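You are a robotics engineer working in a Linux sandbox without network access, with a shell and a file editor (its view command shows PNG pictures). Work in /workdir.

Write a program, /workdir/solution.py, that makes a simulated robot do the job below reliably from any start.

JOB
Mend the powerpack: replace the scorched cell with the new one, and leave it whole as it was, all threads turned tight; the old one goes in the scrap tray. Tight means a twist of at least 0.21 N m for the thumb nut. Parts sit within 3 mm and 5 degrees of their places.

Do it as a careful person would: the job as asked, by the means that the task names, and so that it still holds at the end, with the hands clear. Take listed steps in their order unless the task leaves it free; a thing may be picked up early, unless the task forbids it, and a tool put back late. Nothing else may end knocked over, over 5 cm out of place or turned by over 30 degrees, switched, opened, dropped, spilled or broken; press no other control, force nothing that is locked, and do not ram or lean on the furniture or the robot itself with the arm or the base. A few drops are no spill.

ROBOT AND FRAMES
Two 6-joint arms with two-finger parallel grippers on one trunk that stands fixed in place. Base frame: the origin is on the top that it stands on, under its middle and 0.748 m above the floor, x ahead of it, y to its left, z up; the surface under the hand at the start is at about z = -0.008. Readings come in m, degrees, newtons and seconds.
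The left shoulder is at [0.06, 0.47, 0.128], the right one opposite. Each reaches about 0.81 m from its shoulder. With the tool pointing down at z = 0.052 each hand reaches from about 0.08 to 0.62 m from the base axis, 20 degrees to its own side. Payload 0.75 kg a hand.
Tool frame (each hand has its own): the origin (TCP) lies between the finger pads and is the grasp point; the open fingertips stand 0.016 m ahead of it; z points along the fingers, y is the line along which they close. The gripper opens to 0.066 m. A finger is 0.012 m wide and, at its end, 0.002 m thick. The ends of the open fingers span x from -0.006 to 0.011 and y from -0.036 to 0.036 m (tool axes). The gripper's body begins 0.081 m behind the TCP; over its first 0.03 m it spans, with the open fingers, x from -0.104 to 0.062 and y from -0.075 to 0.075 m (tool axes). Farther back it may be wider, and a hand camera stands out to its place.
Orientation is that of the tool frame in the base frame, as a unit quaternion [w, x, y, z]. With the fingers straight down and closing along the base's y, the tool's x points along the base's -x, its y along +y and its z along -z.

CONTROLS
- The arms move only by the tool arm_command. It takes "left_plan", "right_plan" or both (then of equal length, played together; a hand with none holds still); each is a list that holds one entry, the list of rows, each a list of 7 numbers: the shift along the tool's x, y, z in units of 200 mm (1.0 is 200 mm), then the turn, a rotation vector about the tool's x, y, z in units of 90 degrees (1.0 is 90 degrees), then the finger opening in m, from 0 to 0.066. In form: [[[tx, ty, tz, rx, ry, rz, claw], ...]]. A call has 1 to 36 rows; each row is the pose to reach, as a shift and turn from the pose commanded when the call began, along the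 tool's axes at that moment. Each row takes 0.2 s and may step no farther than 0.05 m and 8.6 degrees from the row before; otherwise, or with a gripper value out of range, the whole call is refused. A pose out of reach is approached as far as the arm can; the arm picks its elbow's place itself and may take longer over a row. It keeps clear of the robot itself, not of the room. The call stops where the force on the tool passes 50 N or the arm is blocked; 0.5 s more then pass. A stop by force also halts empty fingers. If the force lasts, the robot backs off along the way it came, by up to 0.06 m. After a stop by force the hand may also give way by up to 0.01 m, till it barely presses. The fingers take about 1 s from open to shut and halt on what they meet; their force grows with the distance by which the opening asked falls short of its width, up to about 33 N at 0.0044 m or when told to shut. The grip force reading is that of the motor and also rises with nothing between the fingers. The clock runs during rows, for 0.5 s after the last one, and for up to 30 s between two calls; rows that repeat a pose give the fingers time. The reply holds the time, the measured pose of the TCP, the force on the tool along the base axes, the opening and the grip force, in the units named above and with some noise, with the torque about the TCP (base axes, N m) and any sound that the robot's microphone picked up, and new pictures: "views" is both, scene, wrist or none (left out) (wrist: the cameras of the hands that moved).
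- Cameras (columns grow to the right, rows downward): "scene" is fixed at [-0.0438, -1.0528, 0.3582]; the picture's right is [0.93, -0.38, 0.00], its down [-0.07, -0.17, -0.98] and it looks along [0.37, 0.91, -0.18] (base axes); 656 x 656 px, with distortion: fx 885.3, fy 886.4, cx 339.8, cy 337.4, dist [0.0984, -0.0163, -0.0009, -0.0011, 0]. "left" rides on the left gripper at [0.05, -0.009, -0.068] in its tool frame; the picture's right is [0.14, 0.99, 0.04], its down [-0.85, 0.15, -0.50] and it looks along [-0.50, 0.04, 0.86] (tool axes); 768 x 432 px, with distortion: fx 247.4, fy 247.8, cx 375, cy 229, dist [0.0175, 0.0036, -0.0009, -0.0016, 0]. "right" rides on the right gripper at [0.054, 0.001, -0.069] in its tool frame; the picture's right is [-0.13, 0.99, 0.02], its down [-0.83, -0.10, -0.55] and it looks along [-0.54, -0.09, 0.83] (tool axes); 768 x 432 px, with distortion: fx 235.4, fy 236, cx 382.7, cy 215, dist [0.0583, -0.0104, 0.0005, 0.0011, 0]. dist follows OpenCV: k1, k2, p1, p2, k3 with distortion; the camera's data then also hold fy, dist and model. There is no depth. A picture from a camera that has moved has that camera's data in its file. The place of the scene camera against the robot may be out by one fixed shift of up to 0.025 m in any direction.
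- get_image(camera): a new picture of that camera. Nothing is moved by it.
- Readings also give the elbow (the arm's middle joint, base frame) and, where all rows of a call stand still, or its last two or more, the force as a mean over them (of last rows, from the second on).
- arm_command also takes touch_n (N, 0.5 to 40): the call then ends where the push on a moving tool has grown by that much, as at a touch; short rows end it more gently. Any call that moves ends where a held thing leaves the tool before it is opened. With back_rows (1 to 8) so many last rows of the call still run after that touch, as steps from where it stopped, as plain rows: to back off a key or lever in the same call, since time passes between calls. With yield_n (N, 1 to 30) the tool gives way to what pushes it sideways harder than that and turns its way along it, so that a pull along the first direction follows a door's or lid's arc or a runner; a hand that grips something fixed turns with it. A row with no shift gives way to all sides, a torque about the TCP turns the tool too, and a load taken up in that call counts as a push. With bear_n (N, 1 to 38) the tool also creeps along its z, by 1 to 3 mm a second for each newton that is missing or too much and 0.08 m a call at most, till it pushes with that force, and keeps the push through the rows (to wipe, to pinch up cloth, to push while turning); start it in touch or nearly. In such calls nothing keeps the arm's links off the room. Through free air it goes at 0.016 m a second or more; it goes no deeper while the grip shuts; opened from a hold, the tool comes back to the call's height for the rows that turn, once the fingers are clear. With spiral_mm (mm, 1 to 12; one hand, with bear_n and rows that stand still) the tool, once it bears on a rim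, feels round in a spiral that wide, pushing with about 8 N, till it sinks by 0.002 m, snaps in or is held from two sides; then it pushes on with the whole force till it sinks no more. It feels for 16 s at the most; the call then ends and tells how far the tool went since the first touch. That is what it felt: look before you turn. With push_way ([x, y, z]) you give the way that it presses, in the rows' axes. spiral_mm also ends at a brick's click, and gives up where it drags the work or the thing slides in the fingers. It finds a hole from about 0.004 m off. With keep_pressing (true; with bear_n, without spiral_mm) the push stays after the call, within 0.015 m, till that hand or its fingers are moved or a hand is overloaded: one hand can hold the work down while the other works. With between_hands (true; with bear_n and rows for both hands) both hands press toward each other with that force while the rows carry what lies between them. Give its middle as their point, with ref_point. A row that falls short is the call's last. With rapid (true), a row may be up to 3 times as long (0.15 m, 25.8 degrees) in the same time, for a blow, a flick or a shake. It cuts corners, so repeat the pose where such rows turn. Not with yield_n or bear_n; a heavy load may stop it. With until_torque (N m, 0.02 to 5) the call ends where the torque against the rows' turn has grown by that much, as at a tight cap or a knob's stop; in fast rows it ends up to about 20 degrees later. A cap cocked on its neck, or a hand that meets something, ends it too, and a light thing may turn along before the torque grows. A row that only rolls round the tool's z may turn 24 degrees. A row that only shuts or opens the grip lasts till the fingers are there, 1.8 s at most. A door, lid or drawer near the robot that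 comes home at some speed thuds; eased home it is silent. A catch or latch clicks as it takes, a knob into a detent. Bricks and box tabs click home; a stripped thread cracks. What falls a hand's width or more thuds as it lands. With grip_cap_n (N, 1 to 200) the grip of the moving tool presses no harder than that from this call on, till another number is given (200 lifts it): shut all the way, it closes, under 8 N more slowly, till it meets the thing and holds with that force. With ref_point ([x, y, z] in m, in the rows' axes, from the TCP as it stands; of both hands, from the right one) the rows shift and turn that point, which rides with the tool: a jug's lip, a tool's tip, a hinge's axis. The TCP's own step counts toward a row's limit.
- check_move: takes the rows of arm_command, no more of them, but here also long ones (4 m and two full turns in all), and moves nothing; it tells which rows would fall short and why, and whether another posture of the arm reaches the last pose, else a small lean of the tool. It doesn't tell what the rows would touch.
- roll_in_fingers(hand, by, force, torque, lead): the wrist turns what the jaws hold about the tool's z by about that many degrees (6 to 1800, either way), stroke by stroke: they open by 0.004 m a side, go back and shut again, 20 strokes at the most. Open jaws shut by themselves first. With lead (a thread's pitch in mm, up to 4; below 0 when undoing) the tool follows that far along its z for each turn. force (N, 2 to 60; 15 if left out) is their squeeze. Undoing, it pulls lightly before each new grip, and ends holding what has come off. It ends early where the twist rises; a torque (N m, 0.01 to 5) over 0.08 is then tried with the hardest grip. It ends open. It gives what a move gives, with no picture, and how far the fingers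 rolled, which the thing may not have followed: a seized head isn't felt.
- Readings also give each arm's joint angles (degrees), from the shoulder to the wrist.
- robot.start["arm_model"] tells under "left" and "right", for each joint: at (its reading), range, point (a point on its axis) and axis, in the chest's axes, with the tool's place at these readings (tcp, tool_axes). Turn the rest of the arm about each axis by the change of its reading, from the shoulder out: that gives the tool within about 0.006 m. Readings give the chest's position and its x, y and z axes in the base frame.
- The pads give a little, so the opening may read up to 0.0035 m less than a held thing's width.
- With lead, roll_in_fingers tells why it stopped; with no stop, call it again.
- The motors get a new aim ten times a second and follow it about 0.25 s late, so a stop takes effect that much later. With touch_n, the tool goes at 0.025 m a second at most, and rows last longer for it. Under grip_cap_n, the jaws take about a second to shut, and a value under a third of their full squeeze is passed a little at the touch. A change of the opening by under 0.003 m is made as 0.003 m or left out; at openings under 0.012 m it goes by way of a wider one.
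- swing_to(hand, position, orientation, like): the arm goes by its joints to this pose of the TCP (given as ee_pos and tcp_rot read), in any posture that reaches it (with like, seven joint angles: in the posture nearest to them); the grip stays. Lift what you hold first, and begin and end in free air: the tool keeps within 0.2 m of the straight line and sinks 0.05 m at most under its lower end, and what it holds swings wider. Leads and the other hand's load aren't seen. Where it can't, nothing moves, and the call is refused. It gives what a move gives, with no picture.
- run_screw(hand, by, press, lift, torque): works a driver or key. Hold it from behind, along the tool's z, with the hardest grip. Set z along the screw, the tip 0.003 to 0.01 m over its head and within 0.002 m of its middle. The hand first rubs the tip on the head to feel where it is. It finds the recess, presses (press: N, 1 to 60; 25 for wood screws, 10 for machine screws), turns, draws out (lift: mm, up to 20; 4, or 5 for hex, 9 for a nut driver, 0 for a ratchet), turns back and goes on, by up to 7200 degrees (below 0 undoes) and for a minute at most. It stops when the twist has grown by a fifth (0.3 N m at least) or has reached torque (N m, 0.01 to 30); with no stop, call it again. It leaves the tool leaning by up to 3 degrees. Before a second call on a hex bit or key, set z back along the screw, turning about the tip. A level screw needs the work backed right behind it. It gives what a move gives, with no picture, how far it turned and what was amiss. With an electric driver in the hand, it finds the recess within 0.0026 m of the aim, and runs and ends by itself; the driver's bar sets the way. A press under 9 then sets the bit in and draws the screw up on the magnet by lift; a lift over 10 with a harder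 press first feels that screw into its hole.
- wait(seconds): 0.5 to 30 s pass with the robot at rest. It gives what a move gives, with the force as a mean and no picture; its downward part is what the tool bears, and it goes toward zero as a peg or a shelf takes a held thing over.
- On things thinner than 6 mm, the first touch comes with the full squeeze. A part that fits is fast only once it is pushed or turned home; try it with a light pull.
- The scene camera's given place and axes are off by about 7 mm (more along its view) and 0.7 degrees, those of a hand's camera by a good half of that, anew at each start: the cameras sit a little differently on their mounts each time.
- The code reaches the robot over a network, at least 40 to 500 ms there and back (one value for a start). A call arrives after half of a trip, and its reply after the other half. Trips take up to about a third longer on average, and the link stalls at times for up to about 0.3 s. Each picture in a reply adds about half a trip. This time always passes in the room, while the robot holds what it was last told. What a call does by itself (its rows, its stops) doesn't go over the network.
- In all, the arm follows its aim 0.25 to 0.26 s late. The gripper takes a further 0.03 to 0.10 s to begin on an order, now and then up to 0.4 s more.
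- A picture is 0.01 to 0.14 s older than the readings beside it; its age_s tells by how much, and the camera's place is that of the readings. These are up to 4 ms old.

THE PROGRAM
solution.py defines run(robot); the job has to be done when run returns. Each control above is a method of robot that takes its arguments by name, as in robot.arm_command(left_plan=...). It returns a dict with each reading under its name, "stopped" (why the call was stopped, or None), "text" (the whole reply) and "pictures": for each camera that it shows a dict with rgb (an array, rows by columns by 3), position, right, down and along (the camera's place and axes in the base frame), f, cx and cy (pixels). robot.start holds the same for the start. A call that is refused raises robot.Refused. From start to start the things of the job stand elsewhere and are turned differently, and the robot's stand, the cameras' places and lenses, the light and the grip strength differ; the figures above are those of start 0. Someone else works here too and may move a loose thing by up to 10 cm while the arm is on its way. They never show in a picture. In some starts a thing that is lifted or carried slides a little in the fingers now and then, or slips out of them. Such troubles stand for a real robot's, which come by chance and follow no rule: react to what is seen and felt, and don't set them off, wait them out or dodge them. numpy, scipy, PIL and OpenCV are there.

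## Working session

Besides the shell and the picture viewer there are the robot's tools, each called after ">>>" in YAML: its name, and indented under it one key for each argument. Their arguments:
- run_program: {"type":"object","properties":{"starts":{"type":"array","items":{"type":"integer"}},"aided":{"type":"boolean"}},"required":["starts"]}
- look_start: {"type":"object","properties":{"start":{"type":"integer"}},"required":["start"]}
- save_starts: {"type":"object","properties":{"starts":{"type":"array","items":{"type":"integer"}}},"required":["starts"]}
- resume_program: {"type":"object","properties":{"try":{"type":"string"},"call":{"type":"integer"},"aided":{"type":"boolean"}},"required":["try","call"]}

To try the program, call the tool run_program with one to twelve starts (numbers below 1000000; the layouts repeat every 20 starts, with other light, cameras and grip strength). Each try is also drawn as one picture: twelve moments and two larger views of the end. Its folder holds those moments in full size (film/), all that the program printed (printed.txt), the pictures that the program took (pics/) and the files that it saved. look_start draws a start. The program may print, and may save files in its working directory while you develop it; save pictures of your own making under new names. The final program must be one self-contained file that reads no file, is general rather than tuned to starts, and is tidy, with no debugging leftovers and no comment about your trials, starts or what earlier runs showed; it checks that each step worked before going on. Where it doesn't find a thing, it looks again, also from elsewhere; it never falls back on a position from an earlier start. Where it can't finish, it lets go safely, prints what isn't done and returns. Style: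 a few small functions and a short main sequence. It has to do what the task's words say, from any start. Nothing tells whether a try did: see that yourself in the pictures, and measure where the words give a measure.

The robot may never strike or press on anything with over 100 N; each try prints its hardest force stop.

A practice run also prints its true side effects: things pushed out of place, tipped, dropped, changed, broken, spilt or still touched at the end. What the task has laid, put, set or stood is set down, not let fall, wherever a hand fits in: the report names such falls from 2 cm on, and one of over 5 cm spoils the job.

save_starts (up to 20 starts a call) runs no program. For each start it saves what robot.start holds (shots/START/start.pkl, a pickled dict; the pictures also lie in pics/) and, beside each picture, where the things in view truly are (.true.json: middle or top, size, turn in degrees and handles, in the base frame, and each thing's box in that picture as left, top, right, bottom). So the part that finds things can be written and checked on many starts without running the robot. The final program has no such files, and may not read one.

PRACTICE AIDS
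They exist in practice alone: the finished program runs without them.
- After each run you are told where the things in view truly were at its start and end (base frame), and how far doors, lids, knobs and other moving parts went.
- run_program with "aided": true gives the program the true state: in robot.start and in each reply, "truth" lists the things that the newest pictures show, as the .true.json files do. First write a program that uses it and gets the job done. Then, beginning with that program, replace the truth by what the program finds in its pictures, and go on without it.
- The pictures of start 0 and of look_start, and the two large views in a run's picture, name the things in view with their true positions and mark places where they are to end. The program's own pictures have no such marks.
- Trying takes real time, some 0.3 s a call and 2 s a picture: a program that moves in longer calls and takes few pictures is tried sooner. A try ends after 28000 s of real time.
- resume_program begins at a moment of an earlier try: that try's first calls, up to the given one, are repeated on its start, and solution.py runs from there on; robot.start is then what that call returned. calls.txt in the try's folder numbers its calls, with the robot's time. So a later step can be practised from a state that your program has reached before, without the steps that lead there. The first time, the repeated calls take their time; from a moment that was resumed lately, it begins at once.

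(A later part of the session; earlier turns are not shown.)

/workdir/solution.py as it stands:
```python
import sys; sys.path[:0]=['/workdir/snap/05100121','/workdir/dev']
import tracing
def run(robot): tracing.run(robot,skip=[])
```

```bash
cd /workdir; sed -n 900,1380p dev/mend.py
```

```text
        if afresh:
            score = find([view], ghost, (), 0.35, UNCALIBRATED)
        else:
            score = match([view], ghost, around(pack.T), (), UNCALIBRATED)
        found += [(score, view, ghost.T)] * bool(score)
    if afresh and measure and found:
        pack.T = max(found, key=lambda outcome: outcome[0])[2]
    sightings = []
    for _, view, T in found:
        seen = inv(view.T) @ T @ flat(yaw=np.pi * (T[:3, 0] @ pack.T[:3, 0] < 0))
        sightings.append((view.q, flat(*seen[:3, 3] * (1 / pack.size - 1)) @ seen))
    while len(sightings) >= 2:
        misses = adjust(arm, pack, sightings, measure)
        if misses.max() < 6:
            return
        del sightings[misses.argmax()]
    raise Trouble(f"the {arm.side} camera does not see the pack")


# ---------------------------------------------------------------- the bench

ROOM = 0.022
DETOURS = lattice((0, 0.06, 0.12), (0, 1.2, -1.2, 2.4, -2.4), (0, 0.03, 0.06, 0.1, 0.15, -0.05),
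                  (0, 0.03, 0.06, 0.1), (0, 0.4, -0.4))
HAND = MM * np.vstack([lattice(*map(np.linspace, *box)) for box in (  # corners and counts of points
    ((-25, -75, -110), (25, 75, -77), (4, 10, 2)), ((-35, -35, -220), (35, 35, -140), (2, 2, 3)),
    ((-104, -22, -145), (-45, 22, -95), (4, 3, 2)), ((40, -15, -80), (62, 15, -56), (2, 2, 2)),
    ((-20, -60, -55), (26, 60, -36), (3, 7, 2)), ((-12, -38, -15), (16, 38, -15), (2, 5, 1)),
    ((-3, -24, 0), (11, 24, 15), (2, 3, 2)))])
SPREADING = np.sign(HAND) * (0, 1, 0) * (HAND[:, 2:] > -0.056)  # how they move as the fingers open past 44 mm


def roomiest(options, room, enough=ROOM):
    """The first of the options that has room enough, or else the one with the most."""
    best, choice = 2 * MM, None
    for option in options:
        gap = room(option)
        if gap >= enough:
            return option
        if gap > best:
            best, choice = gap, option
    if choice is None:
        raise Trouble("there is no room for the hand")
    return choice


def least(gaps):
    """The least of the gaps, not looking past the first that is shut."""
    smallest = np.inf
    for gap in gaps:
        smallest = min(smallest, gap)
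        if gap < 2 * MM:
            break
    return smallest


def most(gaps):
    """The greatest of the gaps, not looking past the first that is wide enough."""
    greatest = 0
    for gap in gaps:
        greatest = max(greatest, gap)
        if gap >= ROOM:
            break
    return greatest


def hold_on(part, lean=0.0, place=0, turn=0.0, roll=0.0):
    """The hand's pose in the frame of the part that it holds; rolled to the side, it holds it edgewise."""
    height, out = (part.pinch.edge, part.edges[:, 1].max() - 8 * MM) if roll else (part.pinch.height, 0)
    pinch = pose(np.array([part.pinch.places[place], 0, height]) * part.size * MM, (roll, 0, 0))
    return pinch @ down((0, 0, out), turn, lean) @ flat((-1 if part.kind == "nut" else -3) * MM, 0, -8 * MM)


def all_holds(part):
    """The holds on a part as it lies, those first that bring it nearest to standing."""
    if part.pinch.symmetry > 1:
        leans = np.radians([25, 0, -25, 35, -35, 45, -45, 65, -65, 90, -90, 115, -115, 135, -135])
        return [flat(z=place * MM) @ hold_on(part, lean) for lean in leans for place in part.pinch.places]
    leans, rolls = np.radians([0, 25, -25, 45, -45, 180]), np.radians([0, 90, -90] if part.pinch.edge else [0])
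    ways = product(range(len(part.pinch.places)), leans, (0, np.pi), rolls)
    holds = [hold_on(part, lean, place, *rest) for place, lean, *rest in ways]
    return [hold for hold in holds if abs((part.T @ hold)[2, 1]) < 0.72 and abs(part.extent(hold).mean()) < 2 * MM]


def underside(T):
    """The height of the lowest point of a hand, the fingers' ends aside."""
    return carry(T, HAND[HAND[:, 2] < -0.04])[:, 2].min()


def attitude(part, hold):
    """How a part is laid down from that hold: on its foot, or as near to that as the hand can lean."""
    x, y, z = -hold[:3, 2]
    if part.pinch.symmetry > 1:
        tilts = [pose(turn=(0, -np.sign(x) * np.pi / 2 * (z < 0.5), 0)) @ pose(-part.filling().mean(0))]
    else:
        roll, limits = np.arctan2(y, z), np.radians([62, 57, 45, 30] if part.kind == "handle" else [45, 30])
        tilts = [pose(turn=(roll - np.clip(roll, -limit, limit), 0, 0)) for limit in limits]
    return max((flat(z=-part.foot(T)) @ T for T in tilts), key=lambda T: min(underside(T @ hold), 5 * MM))


class Bench:
    """The arms, the known things on the table, and a map of all else that stands there."""

    def __init__(self, robot):
        self.arms = self.left, self.right = Arm(robot, "left", 0), Arm(robot, "right", 25 * DEG)
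        self.pack, self.tray, self.new, self.old = Pack(), Body("tray"), Body("cell"), None
        self.things, self.fixtures, self.snags, self.origin = [], [], [], None
        self.clutter = AXES[2][None, None] - 0.25  # the room at each voxel; till it is mapped, only high above

    @property
    def table(self):
        return self.pack.T[2, 3] if self.origin is None else self.origin[2, 3]

    def others(self, *bodies):
        return [thing for thing in self.things if thing not in bodies]

    def nearest(self, place, favourite=None):
        return min(self.arms, key=lambda arm: abs(norm(place - arm.shoulder) - 0.35) - 0.15 * (arm is favourite))

    def stands(self, thing):
        return tilt_of(thing.T) < DEG and thing.T[2, 3] < self.table + 6 * MM

    def attach(self, part):
        self.things.remove(part)
        self.pack.stack(self.pack.parts + [part])

    def detach(self, part, astray=False):
        self.things.append(part)
        self.pack.stack([other for other in self.pack.parts if other is not part])
        part.free, part.astray = 0.0, astray

    def carve(self, views, known=False):
        """Map the clutter: space is free where that is known, or where two views show bare table through it."""
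        feet = [flat(*(arm.shoulder + arm.errors[6:9])[:2]) for arm in self.arms]
        self.fixtures = [Body("mast", pose(self.right.errors[6:9] / 2))] + [Body("arm's foot", T) for T in feet]
        ground = lattice(*AXES[:2], [self.table])
        heights = np.full((len(views), len(ground)), 1.0)
        for (view, height), z in product(zip(views, heights), AXES[2][28::-2]):
            free = view.read(view.bare, ground + (0, 0, z)) > 0.9
            free[free] = view.shows(ground[free] + (0, 0, z), self.things[1:] + self.fixtures[:1])
            height[free] = z
        heights = np.sort(heights, axis=0)[1]
        for thing in self.things + self.fixtures:
            box = thing.filling((2, 2, 2), 0.025)
            heights[((thing.local(ground) > box[0]) & (thing.local(ground) < box[-1])).all(1)] = 0
        heights = heights.reshape(len(AXES[0]), -1)
        heights = np.minimum(heights, np.maximum(grey_opening(heights, 3), 0.08))  # thin spikes are mere blind spots
        heights = np.pad(heights[1:-1, 1:-1], 1, constant_values=1)
        self.clutter = distance_transform_edt(known | (AXES[2] >= heights[..., None]), VOXEL) - VOXEL / 2

    def room(self, points, *skip):
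        """How near each point comes to anything that stands on the table."""
        voxels = voxel(points - (0, 0, self.table))
        return np.min([map_coordinates(self.clutter, voxels.T, order=1, mode="nearest").T]
                      + [thing.distance(points) for thing in self.others(*skip) + self.fixtures], axis=0)

    def open_ground(self):
        """The map of the places on the table that loose parts can get to."""
        places = lattice(*AXES[:2], [0]).reshape(len(AXES[0]), -1, 3)
        off_robot = np.min([fixture.distance(places) for fixture in self.fixtures], axis=0) > 0
        return np.uint8(off_robot & (distance_transform_edt(self.clutter[..., 3] < 0, VOXEL) < 0.03))

    def floor_room(self, thing, T):
        footprint = carry(T, thing.filling((12, 3, 2), 0) * thing.size)
        return self.room(np.r_[footprint, footprint * (1, 1, 0) + (0, 0, self.table + 0.028)], thing).min()

    def hand_room(self, arm, T, *skip, spread=0.0):
        """The room round the hand at T; it counts as less near the ends of the arm's reach."""
        wrist = arm.wrist(T)
        spare = ROOM + min(1.3 * (REACH - norm(wrist)), 2 * (norm(wrist[:2]) - NEAR)) + MM
        if spare <= 0 or underside(T) < self.table + 3 * MM or not arm.reaches(T):
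            return 0
        if any(norm(carry(T, HAND) - carry(snag, HAND), axis=1).max() < 0.015 for snag in self.snags):
            spare = min(spare, 2.1 * MM)
        return min(spare, self.room(carry(T, HAND + spread * SPREADING), *skip).min())

    def access(self, arm, hold, part, T, *skip):
        """The hand's room to hold the part at T, and T turned for it, facing away from the shoulder if it can."""
        count, best = part.pinch.symmetry, (0, T)
        opening = min(np.ptp(part.edges[:, :3] @ hold[:3, 1]) * part.size + part.pinch.clearance * MM, OPEN)
        hands = [T @ flat(yaw=2 * np.pi * k / count) @ hold for k in range(count)]
        outward = unit(T[:2, 3] - arm.shoulder[:2])
        for hand in sorted(hands, key=lambda hand: hand[:2, 0] @ outward + 3 * abs(hand[2, 1])):
            if best[0] < ROOM and (count == 1 or abs(hand[2, 1]) < 0.4):
                gap = self.hand_room(arm, hand, part, *skip, spread=opening / 2 - 20 * MM)
                best = (gap, hand @ inv(hold)) if gap > best[0] else best
        return best

    def spot(self, part, users, tilt=np.eye(4)):
        """A free place for the part, well away from the pack, that suits each pair of arm and hold."""
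        yaws = [0] if part.pinch.symmetry > 1 and tilt_of(tilt) < DEG else np.radians(range(-180, 180, 30))
        limit = 0.495 if part.pinch.symmetry > 1 else 0.535  # over a round part, the hand needs room to turn
        places = lattice(np.arange(0.04, 0.6, 0.02), np.arange(-0.44, limit, 0.01), [self.table], yaws)
        for arm, hold in users:
            radii, leeway = norm(places[:, :2] - arm.shoulder[:2], axis=1), 0.2 * norm((tilt @ hold)[:2, 2])
            places = places[(radii > 0.24 - leeway) & (radii < 0.47 + 0.05 * len(users) + leeway)]
        places = places[np.argsort(0.12 * np.abs(places[:, 3]) - places[:, 1] + 0.5 * np.abs(places[:, 0] - 0.42))]

        def gaps(T):
            yield self.floor_room(part, T) / (2.5 if tilt_of(tilt) > DEG else 1)
            yield from (self.access(*user, part, T)[0] for user in users)

        T = roomiest((flat(*place) @ tilt for place in places), lambda T: least(gaps(T)))
        return self.access(*users[0], part, T)[1]

    def travel(self, arm, goal):
        self.park(*(other for other in self.arms if other is not arm))
        self.swing(arm, goal)

    def swing(self, arm, goal):
        """Rise, swing across by the lowest way that is clear, and come down to the goal."""
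        start, points = arm.hand, HAND
        if arm.load:
            points = np.r_[HAND, carry(arm.grip, arm.load.filling((10, 3, 3), 0) * arm.load.size - (0, 0, 0.012))]

        def across(first, last, radius):
            ends = (start, first, REACH), (start, first, radius), (goal, last, radius), (goal, last, REACH)
            return [arm.aloft(*end) for end in ends]

        def ease(way):
            path = across(*way)
            if any(q is None for q in path):
                return 0
            path = [q for a, b in zip(path, path[1:]) for q in np.linspace(a, b, int(norm(a - b) / 0.07) + 1)]
            swept = np.array([carry(arm.true(q), points) for q in path])
            gaps = np.minimum(self.room(swept, arm.load), swept[..., 2] - self.table + 0.01).min(1)
            return 1 / (1 + (np.maximum(1 - gaps / ROOM, 0) ** 2).sum())

        ends = np.array([start[2, 3], goal[2, 3]])
        slopes = [(*np.maximum(ends + 0.025, z), REACH) for z in np.arange(ends.min(), ends.max(), 0.03) if arm.load]
        heights = np.arange(ends.max(), max(ends.max() + MM, 0.35), 0.03)
        way = roomiest(slopes + [(z, z, radius) for radius in (REACH, 0.36, 0.28) for z in heights], ease, 0.99)
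        up, back = ([arm.aloft(T, z) for z in np.arange(T[2, 3], top, 0.03)[1:]] for T, top in zip((start, goal), way))
        arm.follow([q for q in up + across(*way) + back[::-1] + [arm.solve(goal)] if q is not None])

    def park(self, *arms):
        for arm in arms:
            if norm(gap_between(arm.hand, arm.parked)[:3]) > 0.04:
                self.swing(arm, arm.parked)

    def view(self, arm, point, yaw, height=0.11, lean=0.0):
        """Look at the point from above, facing along yaw, from as near as there is room."""
        def detour(back, veer, draw, rise, turn):
            T = down(point, yaw + veer + turn, lean) @ flat(height / 4 + back, 0, -height)
            return arm.within(T, T[2, 3] + rise, norm(arm.wrist(T)[:2]) - draw)

        def room(option):
            sight = unit(carry(inv(option @ arm.mount), point)) @ (0, -0.2, 0.98)
            return min(self.hand_room(arm, option), ROOM + 0.05 * (sight - 0.9))

        self.travel(arm, roomiest(map(detour, *DETOURS.T), room))
        if arm.claw < OPEN and not arm.load:
            arm.set_claw(OPEN)
        return arm.look()


# ---------------------------------------------------------------- finding things

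MID_TABLE = flat(0.3)  # things are first sought all round here
SWEEP = np.array([(0.32, turn, 90, -12) for turn in (-5, 15, 35, 55, 75)]
                 + [(0.25, 90, 90, 0), (0.32, 75, 30, 15), (0.32, 75, -25, 20), (0.32, 50, 20, 20), (0.32, 30, 0, 0)])
CLOSE_UPS = np.radians([(0, 0), (60, 10), (110, -10), (150, 0), (30, -15), (0, 20), (-40, 15), (-80, -5), (-140, 0)])


def sweep(arm):
    """Pictures from high above the table; each time from slightly different places."""
    views = []
    for radius, turn, facing, lean in SWEEP * (CHANCE.uniform(0.97, 1.08), DEG, DEG, DEG):
        arm.follow([arm.solve(down(arm.out(turn, radius, 0.32), arm.inward * (turn + facing), lean))])
        views.append(arm.look())
    arm.follow([arm.solve(arm.parked)])
    place_camera(arm, views[::2])
    arm.table_colour = table_colour(views)
    return views


def discover(bench, body, views):
    """Put the body where most of the views agree that it stands."""
    found = []
    for view in views:
        body.T = flat(0, -0.05, bench.table) @ MID_TABLE
        found.append((find([view], body, bench.things, 0.4), body.T))
    votes = [sum(score for score, other in found if apart(T, other) < 0.02) + own for own, T in found]
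    if max(votes) < 1:
        raise Trouble(f"the {body.kind} is not to be seen")
    body.T = level(found[np.argmax(votes)][1], bench.table)
    bench.things.append(body)


def calibrate_arms(bench):
    """Look over the table and round the pack, and calibrate both arms on the pack; returns the views."""
    left, right, pack = bench.left, bench.right, bench.pack
    rights, lefts = sweep(right), sweep(left)
    pack.T, bench.things = flat(y=0.05) @ MID_TABLE, [pack]

    def calibrate_both(*rounds):
        for (arm, views), afresh in product([(left, lefts), (right, rights)], rounds):
            calibrate(arm, pack, views, arm is left, afresh)
        return [*map(left.place, lefts), *map(right.place, rights)]

    bench.carve(calibrate_both(True, False))
    top = pack.world((0, 0, 0.1))
    lefts += [bench.view(left, top, left.bearing(top) + turn, 0.13, lean) for turn, lean in CLOSE_UPS]
    views = calibrate_both(False)
    pack.T = pack.T @ flat(yaw=np.pi * (np.cos(yaw_of(pack.T) - left.bearing(top)) < 0))
    return views


def survey(bench):
    """Find the pack, the tray and the new cell, and map the rest."""
    for arm in bench.arms:
        arm.anchor()
        arm.follow([arm.solve(arm.within(arm.hand, 0.32, 0.3)), arm.solve(arm.parked)])
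    views, parts = calibrate_arms(bench), bench.pack.parts + [bench.new]
    for part in parts:
        part.size, part.floor = bench.pack.size, bench.table
    for body in (bench.tray, bench.new):
        discover(bench, body, views)
    bench.carve(views)
    for part in parts:
        part.ground = bench.open_ground()
    bench.origin = bench.pack.T


def seek(bench, body):
    """Look for a thing from three sides, at its last place and round about; a part may have tumbled."""
    hints = [bench.pack.seat(body) @ flat(z=z) for z in (0, 7 * MM)] if body.home else []
    others, near, shift = bench.others(body), True, 0
    for sure in np.linspace(0.45, 0.33, 8):
        last, point = body.T, np.r_[body.middle[:2] + shift, bench.table + 0.02]
        arm, (height, radius) = bench.nearest(point), (0.13, 0.15) if near else (0.22, 0.35)
        views = [bench.view(arm, point, arm.bearing(point) + turn, height) for turn in (-1.7, 0, 1.7)]
        for other in others:  # it may have knocked its neighbours aside
            if near and bench.stands(other) and other is not bench.pack and other.distance(point) < 0.07:
                find(views, other, bench.others(body, other), 0.03)
                other.T = level(other.T, bench.table)
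        score = (find_tumbled if body.kind not in ("pack", "tray") else find)(views, body, others, radius, hints=hints)
        centred = near and norm((body.middle - point)[:2]) < 0.06
        if centred and score > sure:
            bench.carve(views, bench.clutter > 0)
            return lay_to_rest(bench, body)
        near = score > 0.33 and not centred
        body.T, shift = (body.T, 0) if near else (last, CHANCE.uniform(-0.12, 0.12, 2))
    raise Trouble(f"the {body.kind} is not to be seen")


def lay_to_rest(bench, body):
    """Tidy the pose of a thing that has been found: level or on its side, on the table or in its seat."""
    body.astray = False
    if tilt_of(body.T) < 5 * DEG:
        body.T = upright(body)
    elif body.pinch.symmetry > 1 and tilt_of(body.T) < 165 * DEG:
        body.T = body.T @ flat(yaw=np.arctan2(body.T[2, 1], body.T[2, 0]))
    gap = body.foot(body.T) - bench.table
    body.T = flat(z=-gap * (gap < 4 * MM)) @ body.T
    if body.home and bench.pack.seats(body):
        bench.attach(body)
        raise Trouble(f"the {body.kind} lies in its seat")


def locate(bench, arm, body):
    """Look at a thing from close by; if it is not at its place, seek it."""
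    for _ in range(4):
        sought, others = body.astray, bench.others(body)
        if sought:
            seek(bench, body)
        if not bench.stands(body):
            return
        body.T = last = level(body.T, bench.table)
        top = body.world(body.filling().max(0) * (0, 0, 0.8))
        if body is bench.tray:
            views = [bench.view(arm, top, arm.bearing(top))]
        else:
            views = [bench.view(arm, top, yaw_of(bench.access(arm, hold_on(body, arm.lean), body, last)[1]))]
        seen = match(views, body, around(last), others, STANDING) if sought else find(views, body, others)
        body.T = upright(body)
        body.astray = not seen or apart(body.T, last) > 0.018
        if not body.astray:
            return
    raise Trouble(f"the {body.kind} is not to be seen")


def upright(body):
    """The body's pose without the tilt that a fit leaves, its top kept in place."""
    top = flat(z=body.filling().max(0)[2] * body.size)
    return level(body.T @ top) @ inv(top)


def find_scorched(bench):
    """The one cell of the pack whose sleeve is not green."""
    pack, arm = bench.pack, bench.left
    locate(bench, arm, pack)
    middle = pack.world((0, 0, 0.06))
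    for side in ENDS:
        view = bench.view(arm, middle, yaw_of(pack.T) + side * np.pi / 2)
        shares = [view.colour_share(Body("cell", pack.seat(cell), pack.size)) for cell in pack.cells]
        if min(shares) < 0.5 * sorted(shares)[1]:
            return pack.cells[np.argmin(shares)]
    raise Trouble("no scorched cell is to be seen")


# ---------------------------------------------------------------- handling

IN_SEAT = np.array([2 * MM, 2 * MM, 1.5 * MM, 0.5 * DEG, 0.5 * DEG, 10 * DEG])
STROKE = 315 * DEG
BEARING, SNUG, TIGHT = 0.18, 0.29, 0.34  # twists as the wrist reads them, with about 0.05 N m of its own friction
HOLD_DOWN = 22.0


def aim_in_seat(bench, view, part):
    """Correct the pose of a part on the pack by the view."""
    last, pack, nut = part.T, copy(bench.pack), part.kind == "nut"
    pack.stack([other for other in pack.parts if other is not part])
    shifts = lattice([0], [0], (0, 3 * MM, 6 * MM), (0, 0.4))[:6 if nut else 1]
    guesses = [guess for shift in shifts for guess in around(last @ flat(*shift), 1.5 * MM)]
    if not match([view], part, guesses, [pack], IN_SEAT) and nut:
        bench.detach(part, astray=True)
        raise Trouble("the nut is not to be seen on its stud")
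    part.T = level(upright(part), last[2, 3] + 3 * MM if nut else None)


def aim_on_table(bench, view, part):
    """Correct the pose of a loose part by the view."""
    last, others = part.T, bench.others(part)
    if bench.stands(part):
        seen = find([view], part, others) or match([view], part, around(last), others, STANDING) > 0.5
        part.T = upright(part)
    else:
        seen = match([view], part, around(last, 2 * MM), others, np.repeat([MM, 0.5 * DEG], 3), True)
    part.astray = not seen
    if part.astray or apart(part.T, last) > 0.012:
        raise Trouble(f"the {part.kind} has moved")


def grasp(bench, arm, part, hold):
    """Come down on the part, after a last look, and shut the fingers on it."""
    last, pinch = part.T, part.pinch
    bench.snags.append(last @ hold)  # a hold that fails is tried again only if no other is left
    arm.span = np.ptp(part.extent(hold))
    drift = abs(twist(inv(last @ hold) @ arm.true(arm.hover(last @ hold, 0.015)))[1])  # the hand comes down in an arc
    arm.claw = min(arm.span + pinch.clearance * MM + 2 * drift, pinch.widest * MM * part.size)
    bench.travel(arm, arm.true(arm.hover(last @ hold, 0.048)))
    (aim_in_seat if part in bench.pack.parts else aim_on_table)(bench, arm.look(), part)
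    if pinch.symmetry > 1:
        spin = yaw_of(inv(part.T) @ last)
        part.T = part.T @ flat(yaw=spin - wrap(spin, np.pi / 4) * (part.kind == "nut"))
    goal = part.T @ hold
    arm.follow([arm.hover(goal, 0.04)])
    arm.settle(goal)
    part.astray = True
    arm.dip(goal)
    if arm.hand[2, 3] < goal[2, 3] + 7 * MM:
        arm.set_claw(0)
    if not arm.holds():
        raise Trouble(f"the fingers missed the {part.kind}")
    part.astray = False
    bench.snags.pop()


def check_load(arm, *others):
    """Make sure that the load is in the fingers, and see how it sits there; they centre and square it."""
    part = arm.load
    if not arm.holds():
        raise Trouble(f"the {part.kind} has slipped out")
    if abs(arm.grip[1, 1]) < 0.5:
        return None
    square = pose(turn=np.cross(arm.grip[:3, 1], (0, np.sign(arm.grip[1, 1]), 0))) @ arm.grip
    arm.grip = flat(y=-square[1, 3]) @ square
    view, lengthwise = arm.look(), 2 * MM if part.pinch.symmetry > 1 else 0.15 * MM
    slides = np.arange(0, part.filling(margin=7 * MM)[:, 2].max() - part.pinch.height * MM, 3 * MM)
    height = part.pinch.edge or part.pinch.height  # it swivels about the middle of the pinch
    pivot = flat(z=height * MM * part.size)
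    ghost = Body(part.kind, part.T @ pivot, part.size, moved(part.pieces, z=-height))
    match([view], ghost, [flat(z=-slide) @ ghost.T for slide in slides], others,
          np.array([lengthwise, 0.3 * MM, 2 * MM, 0.5 * DEG, 1.5 * DEG, 0.3 * DEG]))
    part.T = ghost.T @ inv(pivot)
    arm.grip = inv(arm.hand) @ part.T
    return view


def draw_off(arm, height):
```

```bash
cd /workdir; sed -n 1380,1811p dev/mend.py
```

```text
def draw_off(arm, height):
    """Draw the load up the studs to that height; a slanting plate would bind on them, so its low end rises first."""
    part, start, T = arm.load, arm.hand, arm.load.T
    if part.pinch.symmetry == 1 and 3 * DEG < tilt_of(T) < 20 * DEG:
        T = flat(z=0.065 * abs(T[2, 0])) @ level(T)
        arm.slide(T @ inv(arm.grip))
    goal = flat(z=height - part.foot(T)) @ T @ inv(arm.grip)
    arm.slide(goal)
    if arm.hand[2, 3] < goal[2, 3] - 8 * MM:
        arm.slide(start)
        let_go(arm)
        part.astray = True
        raise Trouble(f"the {part.kind} does not come off the pack")


def lift(bench, arm):
    """Raise the load slowly, and clear of the studs if it is over the pack."""
    part, pack = arm.load, bench.pack
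    part.T = arm.hand @ arm.grip
    over = pack.distance(part.world(part.filling()) * (1, 1, 0)).min() < 0.012
    height = bench.table + (STUD_TOP * pack.size + 20 if over else 40) * MM
    rise = height - part.foot(part.T)
    if rise > 0 and over and arm.joints(flat(z=rise) @ arm.hand) is not None:
        draw_off(arm, height)
    elif rise > 0:
        arm.follow([arm.hover(arm.hand, rise)], 0.008)
    check_load(arm)


def set_down(arm, T, tolerance):
    """Lower the load till it rests, and let go if that is at T's height."""
    goal = T @ inv(arm.grip)
    for depth in np.arange(0, tolerance, 4 * MM):
        arm.dip(flat(z=-depth) @ goal, press=PRESS)
        if arm.rests():
            break
    if not arm.rests() or abs(arm.hand[2, 3] - goal[2, 3]) > tolerance:
        raise Trouble(f"the {arm.load.kind} does not come to rest where it should")
    arm.load.T = flat(*(arm.hand - goal)[:2, 3]) @ T
    let_go(arm)


def let_go(arm):
    part, arm.load = arm.load, None
    arm.set_claw(max(arm.gap, arm.span) + (part.pinch.clearance if part else 10) * MM)


def lay(bench, arm, T):
    bench.travel(arm, arm.true(arm.hover(T @ inv(arm.grip), 0.04)))
    check_load(arm)
    arm.follow([arm.hover(T @ inv(arm.grip), 0.03)])
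    arm.load.astray = tilt_of(T) > DEG
    set_down(arm, T, 0.012)
    if abs(arm.hand[2, 1]) > 0.45:  # a finger lies under the part
        arm.set_claw(arm.claw + 0.012)
        arm.slide(flat(*(-0.05 * unit(arm.hand[:2, 2]))) @ arm.hand)


def lay_aside(bench, arm, *users):
    """Lay the load on a free place, as near to standing as its hold allows."""
    part, hold = arm.load, inv(arm.grip)
    tilt = attitude(part, hold)
    users = [(user, inv(tilt) @ next_hold) for user, next_hold in users]
    if part.pinch.symmetry > 1 and tilt_of(tilt) > DEG:
        users = [(arm, hold_on(part, 45 * DEG))]
    lay(bench, arm, bench.spot(part, [(arm, hold), *users], tilt))


def at_seat(bench, part, way):
    """The part's pose in its seat, turned as the hand faces there: for a nut, ready to turn it that way."""
    T = bench.pack.seat(part)
    bearing = bench.left.bearing(T[:3, 3])
    roll = -way * 143 * DEG if part.kind == "nut" else wrap(yaw_of(T) + np.pi * (part.home[0] < 0) - bearing)
    return flat(*T[:3, 3], bearing + np.clip(roll, -167 * DEG, 167 * DEG))


def shift_along(view, part):
    """How far along itself a plate lies from where it is thought to be."""
    ghost, shifted = copy(part), [part.T @ flat(x) for x in np.arange(-0.1, 0.1, 6 * MM)]
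    here, elsewhere = (match([view], ghost, guesses, (), IN_SEAT) for guesses in ([part.T], shifted))
    return (inv(part.T) @ ghost.T)[0, 3] * (elsewhere > here + 0.05)


def pick_up(bench, arm, hold, part):
    """Pick the part up from the table; a plate that has just moved along itself still comes between the fingers."""
    part.T = bench.access(arm, hold, part, part.T)[1]
    grasp(bench, arm, part, hold)
    if part in bench.pack.layers and bench.stands(part) and np.allclose(hold, hold_on(part)):
        shift = shift_along(arm.look(), part)
        part.T, part.astray = part.T @ flat(shift), abs(shift) > 6 * MM
        if part.astray:
            raise Trouble(f"the {part.kind} has moved")
    arm.load, arm.grip = part, inv(arm.hand) @ part.T
    lift(bench, arm)


def touches_on(bench, part):
    """The pairs of arm and pose with room to set the fingertips on top of a part that lies flat."""
    column = part.middle + lattice([0], [0], np.arange(0.06, -0.02, -MM))
    top = column[part.distance(column).argmin()]
    if "cell" in part.kind or top[2] > bench.table + 0.045:
        return []
    hands = [down(top, yaw, lean) @ flat(-5 * MM, 0, -15.5 * MM)
             for lean, yaw in np.radians(lattice((0, 25, -25, 45), range(0, 360, 30)))]
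    return [touch for touch in product(bench.arms, hands) if bench.hand_room(*touch, part) > 2 * MM]


def drag(bench, part, users):
    """Slide a flat part under the fingertips to where a pair of arm and hold has room for it; False if it can't."""
    touches = touches_on(bench, part)
    ways = [length * flat(yaw=yaw_of(part.T) + turn)[:2, 0]
            for length, turn in lattice((0.03, 0.06, 0.1, 0.15), np.radians(range(0, 360, 20)))]

    def touch_room(way, arm, T):
        return least(bench.hand_room(arm, flat(*way * share) @ T, part) for share in (1, 0.5, 0))

    def gaps(way):
        yield from (bench.floor_room(part, flat(*way * share) @ part.T) / share for share in (1, 0.75, 0.5, 0.25))
        yield most(touch_room(way, *touch) for touch in touches)
        yield most(bench.access(*user, part, flat(*way) @ part.T)[0] for user in users)

    if not touches or most(least(gaps(way)) for way in ways) < 3 * MM:
        return False
    way = roomiest(ways, lambda way: least(gaps(way)))
    arm, T = roomiest(touches, lambda touch: touch_room(way, *touch))
    arm.claw = 0
    bench.travel(arm, arm.true(arm.hover(T, 0.04)))
    arm.settle(T)
    arm.dip(T, press=PRESS)
    part.T = flat(*way) @ part.T
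    arm.follow([arm.solve(flat(*way * share, -5 * MM) @ arm.hand) for share in np.linspace(0, 1, 6)], 0.006)
    part.astray = not bench.stands(part)
    return True


def set_out(bench, arm, part):
    """Have the part stand in the arm's reach; if it has tumbled or is too far off, any hand and hold will do for it."""
    def room(user):
        return bench.access(*user, part, part.T)[0]

    plain = arm, hold_on(part, arm.lean)
    for enough in np.array([11, 5, 2.5, 2.5, 2.5]) * MM:
        locate(bench, bench.nearest(part.middle, arm), part)
        if bench.stands(part) and room(plain) > min(enough, ROOM / 3):
            return
        users = [(other, hold) for hold in all_holds(part) for other in bench.arms]
        if most(map(room, users)) > min(enough, 5 * MM) or not drag(bench, part, users):
            helper, hold = roomiest(users, room, enough)
            pick_up(bench, helper, hold, part)
            lay_aside(bench, helper, plain)
    raise Trouble(f"the {arm.side} hand cannot get at the {part.kind}")


def fetch(bench, arm, part):
    if part in bench.pack.parts:
        return take_out(bench, part)
    set_out(bench, arm, part)
    pick_up(bench, arm, hold_on(part, arm.lean), part)


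def grasp_in_seat(bench, part, way):
    locate(bench, bench.left, bench.pack)
    part.T = at_seat(bench, part, way)
    grasp(bench, bench.left, part, hold_on(part))


def take_out(bench, part):
    """Take the part off the pack."""
    arm, pack = bench.left, bench.pack
    grasp_in_seat(bench, part, 1)
    if part in pack.nuts:
        unscrew(arm, part, pack.seat(part))
    bench.detach(part)
    arm.load, arm.grip = part, inv(arm.hand) @ part.T
    lift(bench, arm)


def stroke(arm, nut, turn, height, force=0.0):
    """Turn the nut that far, or as far as the wrist goes, and return the twist.

    The shoulder bears toward the height. The force presses the pack on the table, lest it turn along.
    """
    if np.sign(turn) * arm.aim[5] > STROKE / 2 - 8 * DEG:
        regrip(arm, np.sign(turn))
    if not arm.holds():
        raise Trouble("the nut has left the fingers")
    start = arm.steady(np.clip((arm.hand[2, 3] - height) / (1.5 * MM), -0.7, 1.6) * (not force))
    turn = np.clip(start[5] + turn, -STROKE / 2, STROKE / 2) - start[5]
    aims = np.linspace(start, start + turn * ROLL, int(abs(turn) / (23 * DEG)) + 2)
    press = -force * arm.forward(arm.q)[1][2] / STIFFNESS
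    nut.free += turn
    arm.play([start + press / 2] * bool(force) + [*(aims + press), aims[-1] + press])
    torque = abs(arm.reply[arm.side + "_wrist_torque"][2])
    if force:
        arm.play([aims[-1] + press / 2, aims[-1]])
    return torque


def regrip(arm, way):
    """Open, roll back by whole flats of the nut, and shut again."""
    back = list(np.linspace(arm.steady(), arm.steady() - way * STROKE * ROLL, 15))
    arm.play(back[:1] * 2 + back + back[-1:] * 2, [0, 0] + [arm.gap + 0.01] * 16 + [0])


def unscrew(arm, nut, seat):
    """Turn the gripped nut off its thread, the hand rising with it."""
    top = (seat @ hold_on(nut))[2, 3] + 7.5 * MM * nut.size
    if not any(stroke(arm, nut, 22 * DEG, top, HOLD_DOWN) < BEARING for _ in range(4)):
        raise Trouble("the nut does not come loose")
    for height in np.minimum(arm.hand[2, 3] + 0.9 * MM * np.arange(1, 11), top):
        stroke(arm, nut, STROKE, height)
    nut.T = flat(*arm.hand[:2, 3], seat[2, 3] + 7.5 * MM * nut.size, yaw_of(arm.hand) + np.pi)


def tighten(arm, nut, seat):
    """Screw the gripped nut down: by whole strokes while it is sure to run free, then feeling the twist."""
    height, twists = (seat @ hold_on(nut))[2, 3] + 2 * MM, [0, 0]
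    while np.average(twists[-2:], weights=(1, 4)) < TIGHT:
        if nut.free < -9 * STROKE or min(twists[-6:]) > BEARING:
            raise Trouble("the nut does not come tight")
        if abs(arm.hand[2, 3] - height) > 3.5 * MM:  # any lower, and their tips would catch on the handle
            raise Trouble("the fingers have slid along the nut")
        if twists[-1] < BEARING:
            twists.append(stroke(arm, nut, -max(nut.free, 18 * DEG), height))
        else:
            twists.append(stroke(arm, nut, -(12 if twists[-1] < SNUG else 6) * DEG, height, HOLD_DOWN))
    let_go(arm)


def peck(arm, pack, entry, bores):
    """Set the load lightly on its guides, and tell which of its bores sink onto them."""
    goal, point = entry @ inv(arm.grip), carry(arm.grip, bores.mean(0))
    arm.follow([arm.hover(goal, 0.012)])
    arm.settle(goal, point)
    arm.dip(goal, point, PRESS * (0.8 if len(bores) > 1 else 1))
    check_load(arm, pack)
    return (carry(entry, bores) - carry(arm.load.T, bores))[:, 2] > 2.8 * MM


def enter(arm, pack, entry, bores):
    """Feel for the guides; each try that fails tells something of where they stand."""
    errors = CHANCE.normal(size=(600, 4)) * (1.6 * MM, 1.6 * MM, 0, 0.7 * DEG * (len(bores) > 1))
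    entries = [entry] + [entry @ flat(*error) for error in errors]
    places = np.array([carry(T, bores) for T in entries])
    fits = 0.03 + 0.85 * np.exp(-(norm(places[:, None] - places, axis=-1) / (1.3 * MM)) ** 4)
    odds, best = np.ones(len(entries)), 0
    for _ in range(12):
        sunk = peck(arm, pack, entries[best], bores)
        if sunk.all():
            return
        odds *= np.where(sunk, fits[best], 1 - fits[best]).prod(1)
        best = np.argmax(fits.prod(2) @ odds)
    raise Trouble(f"the {arm.load.kind} does not slip into place")


def aim_at_seat(bench, part):
    """Hold the load over its seat and return the seat's pose as it is seen from there."""
    arm, pack = bench.left, bench.pack
    over = flat(z=((STUD_TOP - part.home[1]) * pack.size + (45 if part in pack.nuts else 28)) * MM)
    bench.travel(arm, over @ at_seat(bench, part, -1) @ inv(arm.grip))
    view = check_load(arm)
    if part not in pack.layers:
        slack = IN_SEAT * (0.25, 0.25, 1, 0.3, 0.3, 0.03)
        if match([view], pack, around(pack.T, 1.5 * MM), [part], slack, strict=False) < 0.4:
            raise Trouble("the pack has moved")
        pack.T = upright(pack)
    if part in pack.nuts:  # the parts round its stud lie a little off, as their holes have play
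        pack.T = level(pack.T, bench.table)
        stud = Body("stud", pack.seat(part), pack.size)
        match([view], stud, around(stud.T, MM), [part], IN_SEAT * (1, 1, 0.01, 0.1, 0.1, 0.01))
        pack.T = flat(*(stud.T - pack.seat(part))[:2, 3]) @ pack.T
    return at_seat(bench, part, -1)


def mount(bench, part):
    """Fetch the part and slip it into its seat; a nut is started on its thread."""
    arm, pack = bench.left, bench.pack
    if part.astray or not bench.stands(part):  # it may lie on the pack and hide it
        set_out(bench, arm, part)
    locate(bench, arm, pack)
    fetch(bench, arm, part)
    seat = aim_at_seat(bench, part)
    depth, guide = 96 * (part.kind == "hood"), 27.5 if part.kind == "cell" else STUD_TOP
    bores = np.array([(x, 0, depth) for x in (STUDS if part in pack.layers else [0])]) * MM * pack.size
    entry = flat(z=(guide - depth - part.home[1]) * MM * pack.size) @ seat
    if part.kind in ("hood", "cell"):
        arm.settle(level(seat, arm.load.T[2, 3] - 5 * MM) @ inv(arm.grip), arm.grip[:3, 3])
        arm.slide(flat(z=0.02) @ entry @ inv(arm.grip))
    enter(arm, pack, entry, bores)
    if part not in pack.nuts:
        arm.slide(flat(z=8 * MM) @ seat @ inv(arm.grip))
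        set_down(arm, seat, 4.5 * MM)
    bench.attach(part)
    if part in pack.nuts:
        arm.load, part.free = None, 4.5 * STROKE
        stroke(arm, part, -STROKE, seat[2, 3])
        let_go(arm)


def free_hand(bench, arm):
    """After a mishap, lay aside what the hand still holds, or note where its load went astray."""
    if arm.load and arm.holds():
        lift(bench, arm)
        return lay_aside(bench, arm)
    if arm.load:
        arm.load.T, arm.load.astray = level(arm.hand @ arm.grip, bench.table), True
    if arm.claw == 0:
        let_go(arm)


# ---------------------------------------------------------------- the job

def work_place(bench):
    """The nearest place for the pack where the left hand has room to work on all of it."""
    arm, pack, ghost = bench.left, bench.pack, copy(bench)
    ghost.pack = copy(pack)
    reaches = [(pack.layers[3], 0, 0.17), (pack.layers[0], 0, 0), *product(pack.cells[::5], [0], (0.15, 0)),
               *product(pack.nuts, [0], [0.06]), *product(pack.nuts, np.linspace(-1, 1, 7), [0])]

    def room(T):
        ghost.pack.T = T
        hands = (flat(z=z) @ at_seat(ghost, part, way) @ hold_on(part) for part, way, z in reaches)
        gap = least(bench.hand_room(arm, hand, pack) for hand in hands)
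        return gap and min(gap, *(bench.floor_room(pack, between(pack.T, T, k / 4)) * (2 - k / 4) for k in range(1, 5)))

    shifts = lattice(0.02 * np.arange(-6, 7), 0.02 * np.arange(-4, 10), [0], 15 * DEG * np.arange(-4, 5))
    shifts = shifts[np.argsort(norm(shifts * (1, 1, 1, 0.08), axis=1))]
    return roomiest((flat(x, y) @ pack.T @ flat(yaw=turn) for x, y, _, turn in shifts), room)


def slide_pack(bench, T):
    """Slide the pack along the table, held by its sides; it is too heavy to be lifted."""
    arm, pack = bench.left, bench.pack
    for _ in range(4):
        locate(bench, arm, pack)
        if stride(pack.T, T) < 0.012:
            return
        grasp(bench, arm, pack, hold_on(pack))
        grip = inv(arm.hand) @ pack.T
        arm.haul(level(T, pack.T[2, 3]) @ inv(grip))
        pack.T = level(arm.hand @ grip, bench.table)
        let_go(arm)
    raise Trouble("the pack does not slide to its place")


def bring_pack_into_reach(bench):
    slide_pack(bench, work_place(bench))


def put_pack_back(bench):
    slide_pack(bench, bench.origin)


def take_off(bench, part, *helpers):
    place = bench.spot(part, [(arm, hold_on(part, arm.lean)) for arm in (bench.left, *helpers)])
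    fetch(bench, bench.left, part)
    lay(bench, bench.left, place)


def is_scrapped(bench, arm):
    for thing in (bench.tray, bench.old):
        locate(bench, bench.nearest(thing.middle, arm), thing)
    return (np.abs(bench.tray.local(bench.old.middle)[:2]) < (0.06, 0.042)).all()


def scrap_old_cell(bench):
    def in_tray(arm):
        floor, hold = level(bench.tray.T, bench.table + 3 * MM), hold_on(old, arm.lean)
        places = (bench.access(arm, hold, old, floor @ flat(x), bench.tray) for x in (0, 0.025, -0.025))
        return max(places, key=lambda place: min(place[0], ROOM))

    old = bench.old = bench.old or find_scorched(bench)
    old.kind = "old cell"
    arm = max(bench.arms, key=lambda arm: min(in_tray(arm)[0], ROOM))
    if old in bench.things and is_scrapped(bench, arm):
        return
    if arm is bench.right and old in bench.pack.parts:
        take_off(bench, old, arm)
    fetch(bench, arm, old)
    locate(bench, arm, bench.tray)
    lay(bench, arm, in_tray(arm)[1])
    if not is_scrapped(bench, arm):
        raise Trouble("the old cell is not in the tray")


def fit_new_cell(bench):
    bench.new.home = bench.old.home
    put_on(bench, bench.new)


def put_on(bench, part):
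    if part not in bench.pack.parts:
        mount(bench, part)
    if part in bench.pack.nuts:
        grasp_in_seat(bench, part, -1)
        tighten(bench.left, part, bench.pack.seat(part))


def clear_hands(bench):
    bench.park(*bench.arms)


def attempt(bench, step, *parts):
    """Do a step, beginning it anew after a mishap; True once it has worked."""
    for _ in range(8):
        try:
            for arm in bench.arms:
                free_hand(bench, arm)
            step(bench, *parts)
            return True
        except (Trouble, ValueError, bench.left.robot.Refused) as trouble:
            print(f"{title(step, *parts)}: {trouble}")
    return False


def title(step, *parts):
    return " ".join(step.__name__.split("_") + [part.kind for part in parts])


def run(robot):
    bench = Bench(robot)
    nuts, layers = bench.pack.nuts, bench.pack.layers
    steps = [(survey,), (bring_pack_into_reach,),
             *[(take_off, part) for part in nuts + layers[::-1]],
             (scrap_old_cell,), (fit_new_cell,),
             *[(put_on, part) for part in layers + nuts[::-1]],
             (put_pack_back,)]
    while steps and attempt(bench, *steps[0]):
        del steps[0]
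    attempt(bench, clear_hands)
    if steps:
        print("Not done:", ", ".join(title(*step) for step in steps))
```

```bash
cd /workdir; cp -r src src_bak_074; cp dev/mend.py solution.py; python -m py_compile solution.py && echo ok; grep -n "open(\|pickle\|truth\|print(" solution.py; md5sum solution.py; df -h . | tail -1
```

```text
ok
1791:            print(f"{title(step, *parts)}: {trouble}")
1811:        print("Not done:", ", ".join(title(*step) for step in steps))
93e984cab6fb452458e455b0c6f58bf6  solution.py
/dev/vda        252G   30G   52G  37% /
```

>>> run_program:
  starts: [220,224,226,229,231,233]

```text
start 220: the program ran to its end; ended at 1962 s after 717 calls; force stops 0; side effects: none; picture: runs/075_start220/film.png
truly, at the start (base frame, m): powerpack base middle [0.36, 0.121, 0.056], turned -78.0 degrees; cell middle [0.404, -0.053, 0.024], turned 66.0 degrees; pack hood middle [0.36, 0.121, 0.051], turned -78.0 degrees; carrying handle middle [0.36, 0.121, 0.118], turned -78.0 degrees; thumb nut middle [0.341, 0.207, 0.117], turned -78.0 degrees; thumb nut middle [0.379, 0.035, 0.117], turned -78.0 degrees; pack scrap top [0.503, -0.176, -0.005], turned -84.0 degrees; mug middle [0.134, -0.137, 0.039], turned 141.0 degrees; scrap tray middle [0.503, -0.176, 0.006], turned -84.0 degrees; leaflet middle [0.62, 0.21, 0.118], turned -72.0 degrees
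truly, at the end (base frame, m): powerpack base middle [0.363, 0.121, 0.056], turned -77.0 degrees; pack hood middle [0.363, 0.121, 0.051], turned -77.0 degrees; carrying handle middle [0.362, 0.12, 0.118], turned -78.0 degrees; thumb nut middle [0.344, 0.207, 0.117], turned -75.0 degrees; thumb nut middle [0.382, 0.035, 0.117], turned -88.0 degrees; scorched cell middle [0.512, -0.172, 0.028], turned -9.0 degrees; pack scrap top [0.503, -0.176, -0.005], turned -84.0 degrees; mug middle [0.134, -0.137, 0.039], turned 141.0 degrees

start 224: the program ran to its end; ended at 1635 s after 672 calls; force stops 0; side effects: none; picture: runs/075_start224/film.png
truly, at the start (base frame, m): powerpack base middle [0.278, 0.263, 0.057], turned -46.0 degrees; cell middle [0.297, 0.119, 0.025], turned 135.0 degrees; pack hood middle [0.278, 0.263, 0.051], turned -46.0 degrees; carrying handle middle [0.278, 0.263, 0.117], turned -46.0 degrees; thumb nut middle [0.218, 0.325, 0.117], turned 148.0 degrees; thumb nut middle [0.338, 0.2, 0.116], turned -46.0 degrees; pack scrap top [0.229, -0.027, -0.003], turned 1.0 degrees
truly, at the end (base frame, m): powerpack base middle [0.276, 0.264, 0.057], turned -46.0 degrees; pack hood middle [0.275, 0.264, 0.051], turned -46.0 degrees; carrying handle middle [0.275, 0.264, 0.117], turned -47.0 degrees; thumb nut middle [0.216, 0.326, 0.116], turned -59.0 degrees; thumb nut middle [0.335, 0.201, 0.116], turned 124.0 degrees; scorched cell middle [0.232, -0.03, 0.029], turned -78.0 degrees; pack scrap top [0.229, -0.027, -0.003], turned 1.0 degrees

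start 226: the program ran to its end; ended at 1720 s after 686 calls; force stops 0; side effects: none; picture: runs/075_start226/film.png
truly, at the start (base frame, m): powerpack base middle [0.205, 0.097, 0.063], turned -30.0 degrees; cell middle [0.061, -0.053, 0.03], turned 154.0 degrees; pack hood middle [0.205, 0.097, 0.057], turned -30.0 degrees; carrying handle middle [0.205, 0.097, 0.124], turned -30.0 degrees; thumb nut middle [0.128, 0.14, 0.125], turned 70.0 degrees; thumb nut middle [0.282, 0.053, 0.123], turned -30.0 degrees; pack scrap top [0.184, -0.071, 0.001], turned 141.0 degrees; leaflet middle [0.444, 0.046, 0.123], turned -89.0 degrees
truly, at the end (base frame, m): powerpack base middle [0.203, 0.096, 0.063], turned -30.0 degrees; pack hood middle [0.204, 0.096, 0.057], turned -30.0 degrees; carrying handle middle [0.204, 0.095, 0.124], turned -30.0 degrees; thumb nut middle [0.127, 0.14, 0.123], turned -75.0 degrees; thumb nut middle [0.28, 0.051, 0.123], turned 163.0 degrees; scorched cell middle [0.186, -0.075, 0.034], turned -79.0 degrees; pack scrap top [0.184, -0.071, 0.001], turned 141.0 degrees

start 229: the program ran to its end; ended at 1896 s after 718 calls; force stops 0; side effects: none; picture: runs/075_start229/film.png
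truly, at the start (base frame, m): powerpack base middle [0.363, 0.071, 0.065], turned -145.0 degrees; cell middle [0.201, 0.047, 0.032], turned 156.0 degrees; pack hood middle [0.363, 0.071, 0.06], turned -145.0 degrees; carrying handle middle [0.363, 0.071, 0.127], turned -145.0 degrees; thumb nut middle [0.436, 0.122, 0.128], turned 170.0 degrees; thumb nut middle [0.291, 0.02, 0.126], turned -145.0 degrees; pack scrap top [0.404, -0.156, 0.004], turned -121.0 degrees; scrap tray middle [0.404, -0.156, 0.015], turned -121.0 degrees; leaflet middle [0.604, 0.111, 0.141], turned -87.0 degrees; mug middle [0.043, -0.214, 0.047], turned -131.0 degrees
truly, at the end (base frame, m): powerpack base middle [0.362, 0.072, 0.065], turned -144.0 degrees; pack hood middle [0.362, 0.074, 0.06], turned -144.0 degrees; carrying handle middle [0.362, 0.073, 0.127], turned -144.0 degrees; thumb nut middle [0.434, 0.125, 0.126], turned -5.0 degrees; thumb nut middle [0.29, 0.02, 0.126], turned 66.0 degrees; scorched cell middle [0.405, -0.156, 0.036], turned -57.0 degrees; pack scrap top [0.404, -0.156, 0.004], turned -121.0 degrees; scrap tray middle [0.404, -0.156, 0.015], turned -121.0 degrees

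start 231: the program ran to its end; ended at 2126 s after 731 calls; force stops 0; side effects: none; picture: runs/075_start231/film.png
truly, at the start (base frame, m): powerpack base middle [0.173, 0.128, 0.054], turned -126.0 degrees; cell middle [0.236, -0.13, 0.023], turned 9.0 degrees; pack hood middle [0.173, 0.128, 0.049], turned -126.0 degrees; carrying handle middle [0.173, 0.128, 0.112], turned -126.0 degrees; thumb nut middle [0.223, 0.195, 0.113], turned 4.0 degrees; thumb nut middle [0.124, 0.061, 0.111], turned -126.0 degrees; pack scrap top [0.299, -0.233, -0.004], turned -91.0 degrees; scrap tray middle [0.299, -0.233, 0.007], turned -91.0 degrees; leaflet middle [0.484, 0.096, 0.116], turned -101.0 degrees
truly, at the end (base frame, m): powerpack base middle [0.17, 0.135, 0.054], turned -124.0 degrees; pack hood middle [0.169, 0.136, 0.049], turned -124.0 degrees; carrying handle middle [0.17, 0.136, 0.112], turned -124.0 degrees; thumb nut middle [0.217, 0.205, 0.111], turned 36.0 degrees; thumb nut middle [0.123, 0.066, 0.111], turned -75.0 degrees; scorched cell middle [0.301, -0.229, 0.027], turned 87.0 degrees; pack scrap top [0.299, -0.233, -0.004], turned -91.0 degrees; scrap tray middle [0.299, -0.233, 0.007], turned -91.0 degrees

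start 233: the program ran to its end; ended at 1702 s after 656 calls; force stops 0; side effects: none; picture: runs/075_start233/film.png
truly, at the start (base frame, m): powerpack base middle [0.128, 0.121, 0.053], turned -102.0 degrees; cell middle [0.145, -0.073, 0.022], turned 95.0 degrees; pack hood middle [0.128, 0.121, 0.048], turned -102.0 degrees; carrying handle middle [0.128, 0.121, 0.111], turned -102.0 degrees; thumb nut middle [0.145, 0.203, 0.11], turned -102.0 degrees; thumb nut middle [0.111, 0.04, 0.11], turned -102.0 degrees; pack scrap top [0.412, -0.201, -0.005], turned -74.0 degrees; leaflet middle [0.456, 0.143, 0.123], turned -94.0 degrees; scrap tray middle [0.412, -0.201, 0.006], turned -74.0 degrees
truly, at the end (base frame, m): powerpack base middle [0.125, 0.125, 0.053], turned -103.0 degrees; pack hood middle [0.125, 0.126, 0.048], turned -103.0 degrees; carrying handle middle [0.125, 0.125, 0.111], turned -103.0 degrees; thumb nut middle [0.144, 0.207, 0.11], turned 144.0 degrees; thumb nut middle [0.107, 0.044, 0.11], turned 131.0 degrees; scorched cell middle [0.42, -0.196, 0.026], turned -161.0 degrees; pack scrap top [0.412, -0.201, -0.005], turned -74.0 degrees; scrap tray middle [0.412, -0.201, 0.006], turned -74.0 degrees; leaflet middle [0.456, 0.143, 0.123], turned -94.0 degrees; mug middle [0.042, -0.241, 0.039], turned -113.0 degrees
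```

```bash
cd /workdir; md5sum solution.py dev/mend.py; for d in runs/075_*; do echo "## $d"; cat $d/printed.txt; done; ls runs/075_start220 | head -20; ls runs | tail -8
```

```text
93e984cab6fb452458e455b0c6f58bf6  solution.py
93e984cab6fb452458e455b0c6f58bf6  dev/mend.py
## runs/075_start220
## runs/075_start224
## runs/075_start226
## runs/075_start229
## runs/075_start231
## runs/075_start233
calls.txt
film
film.png
pics
printed.txt
solution.py
074_start217
075_start220
075_start224
075_start226
075_start229
075_start231
075_start233
fake188
```

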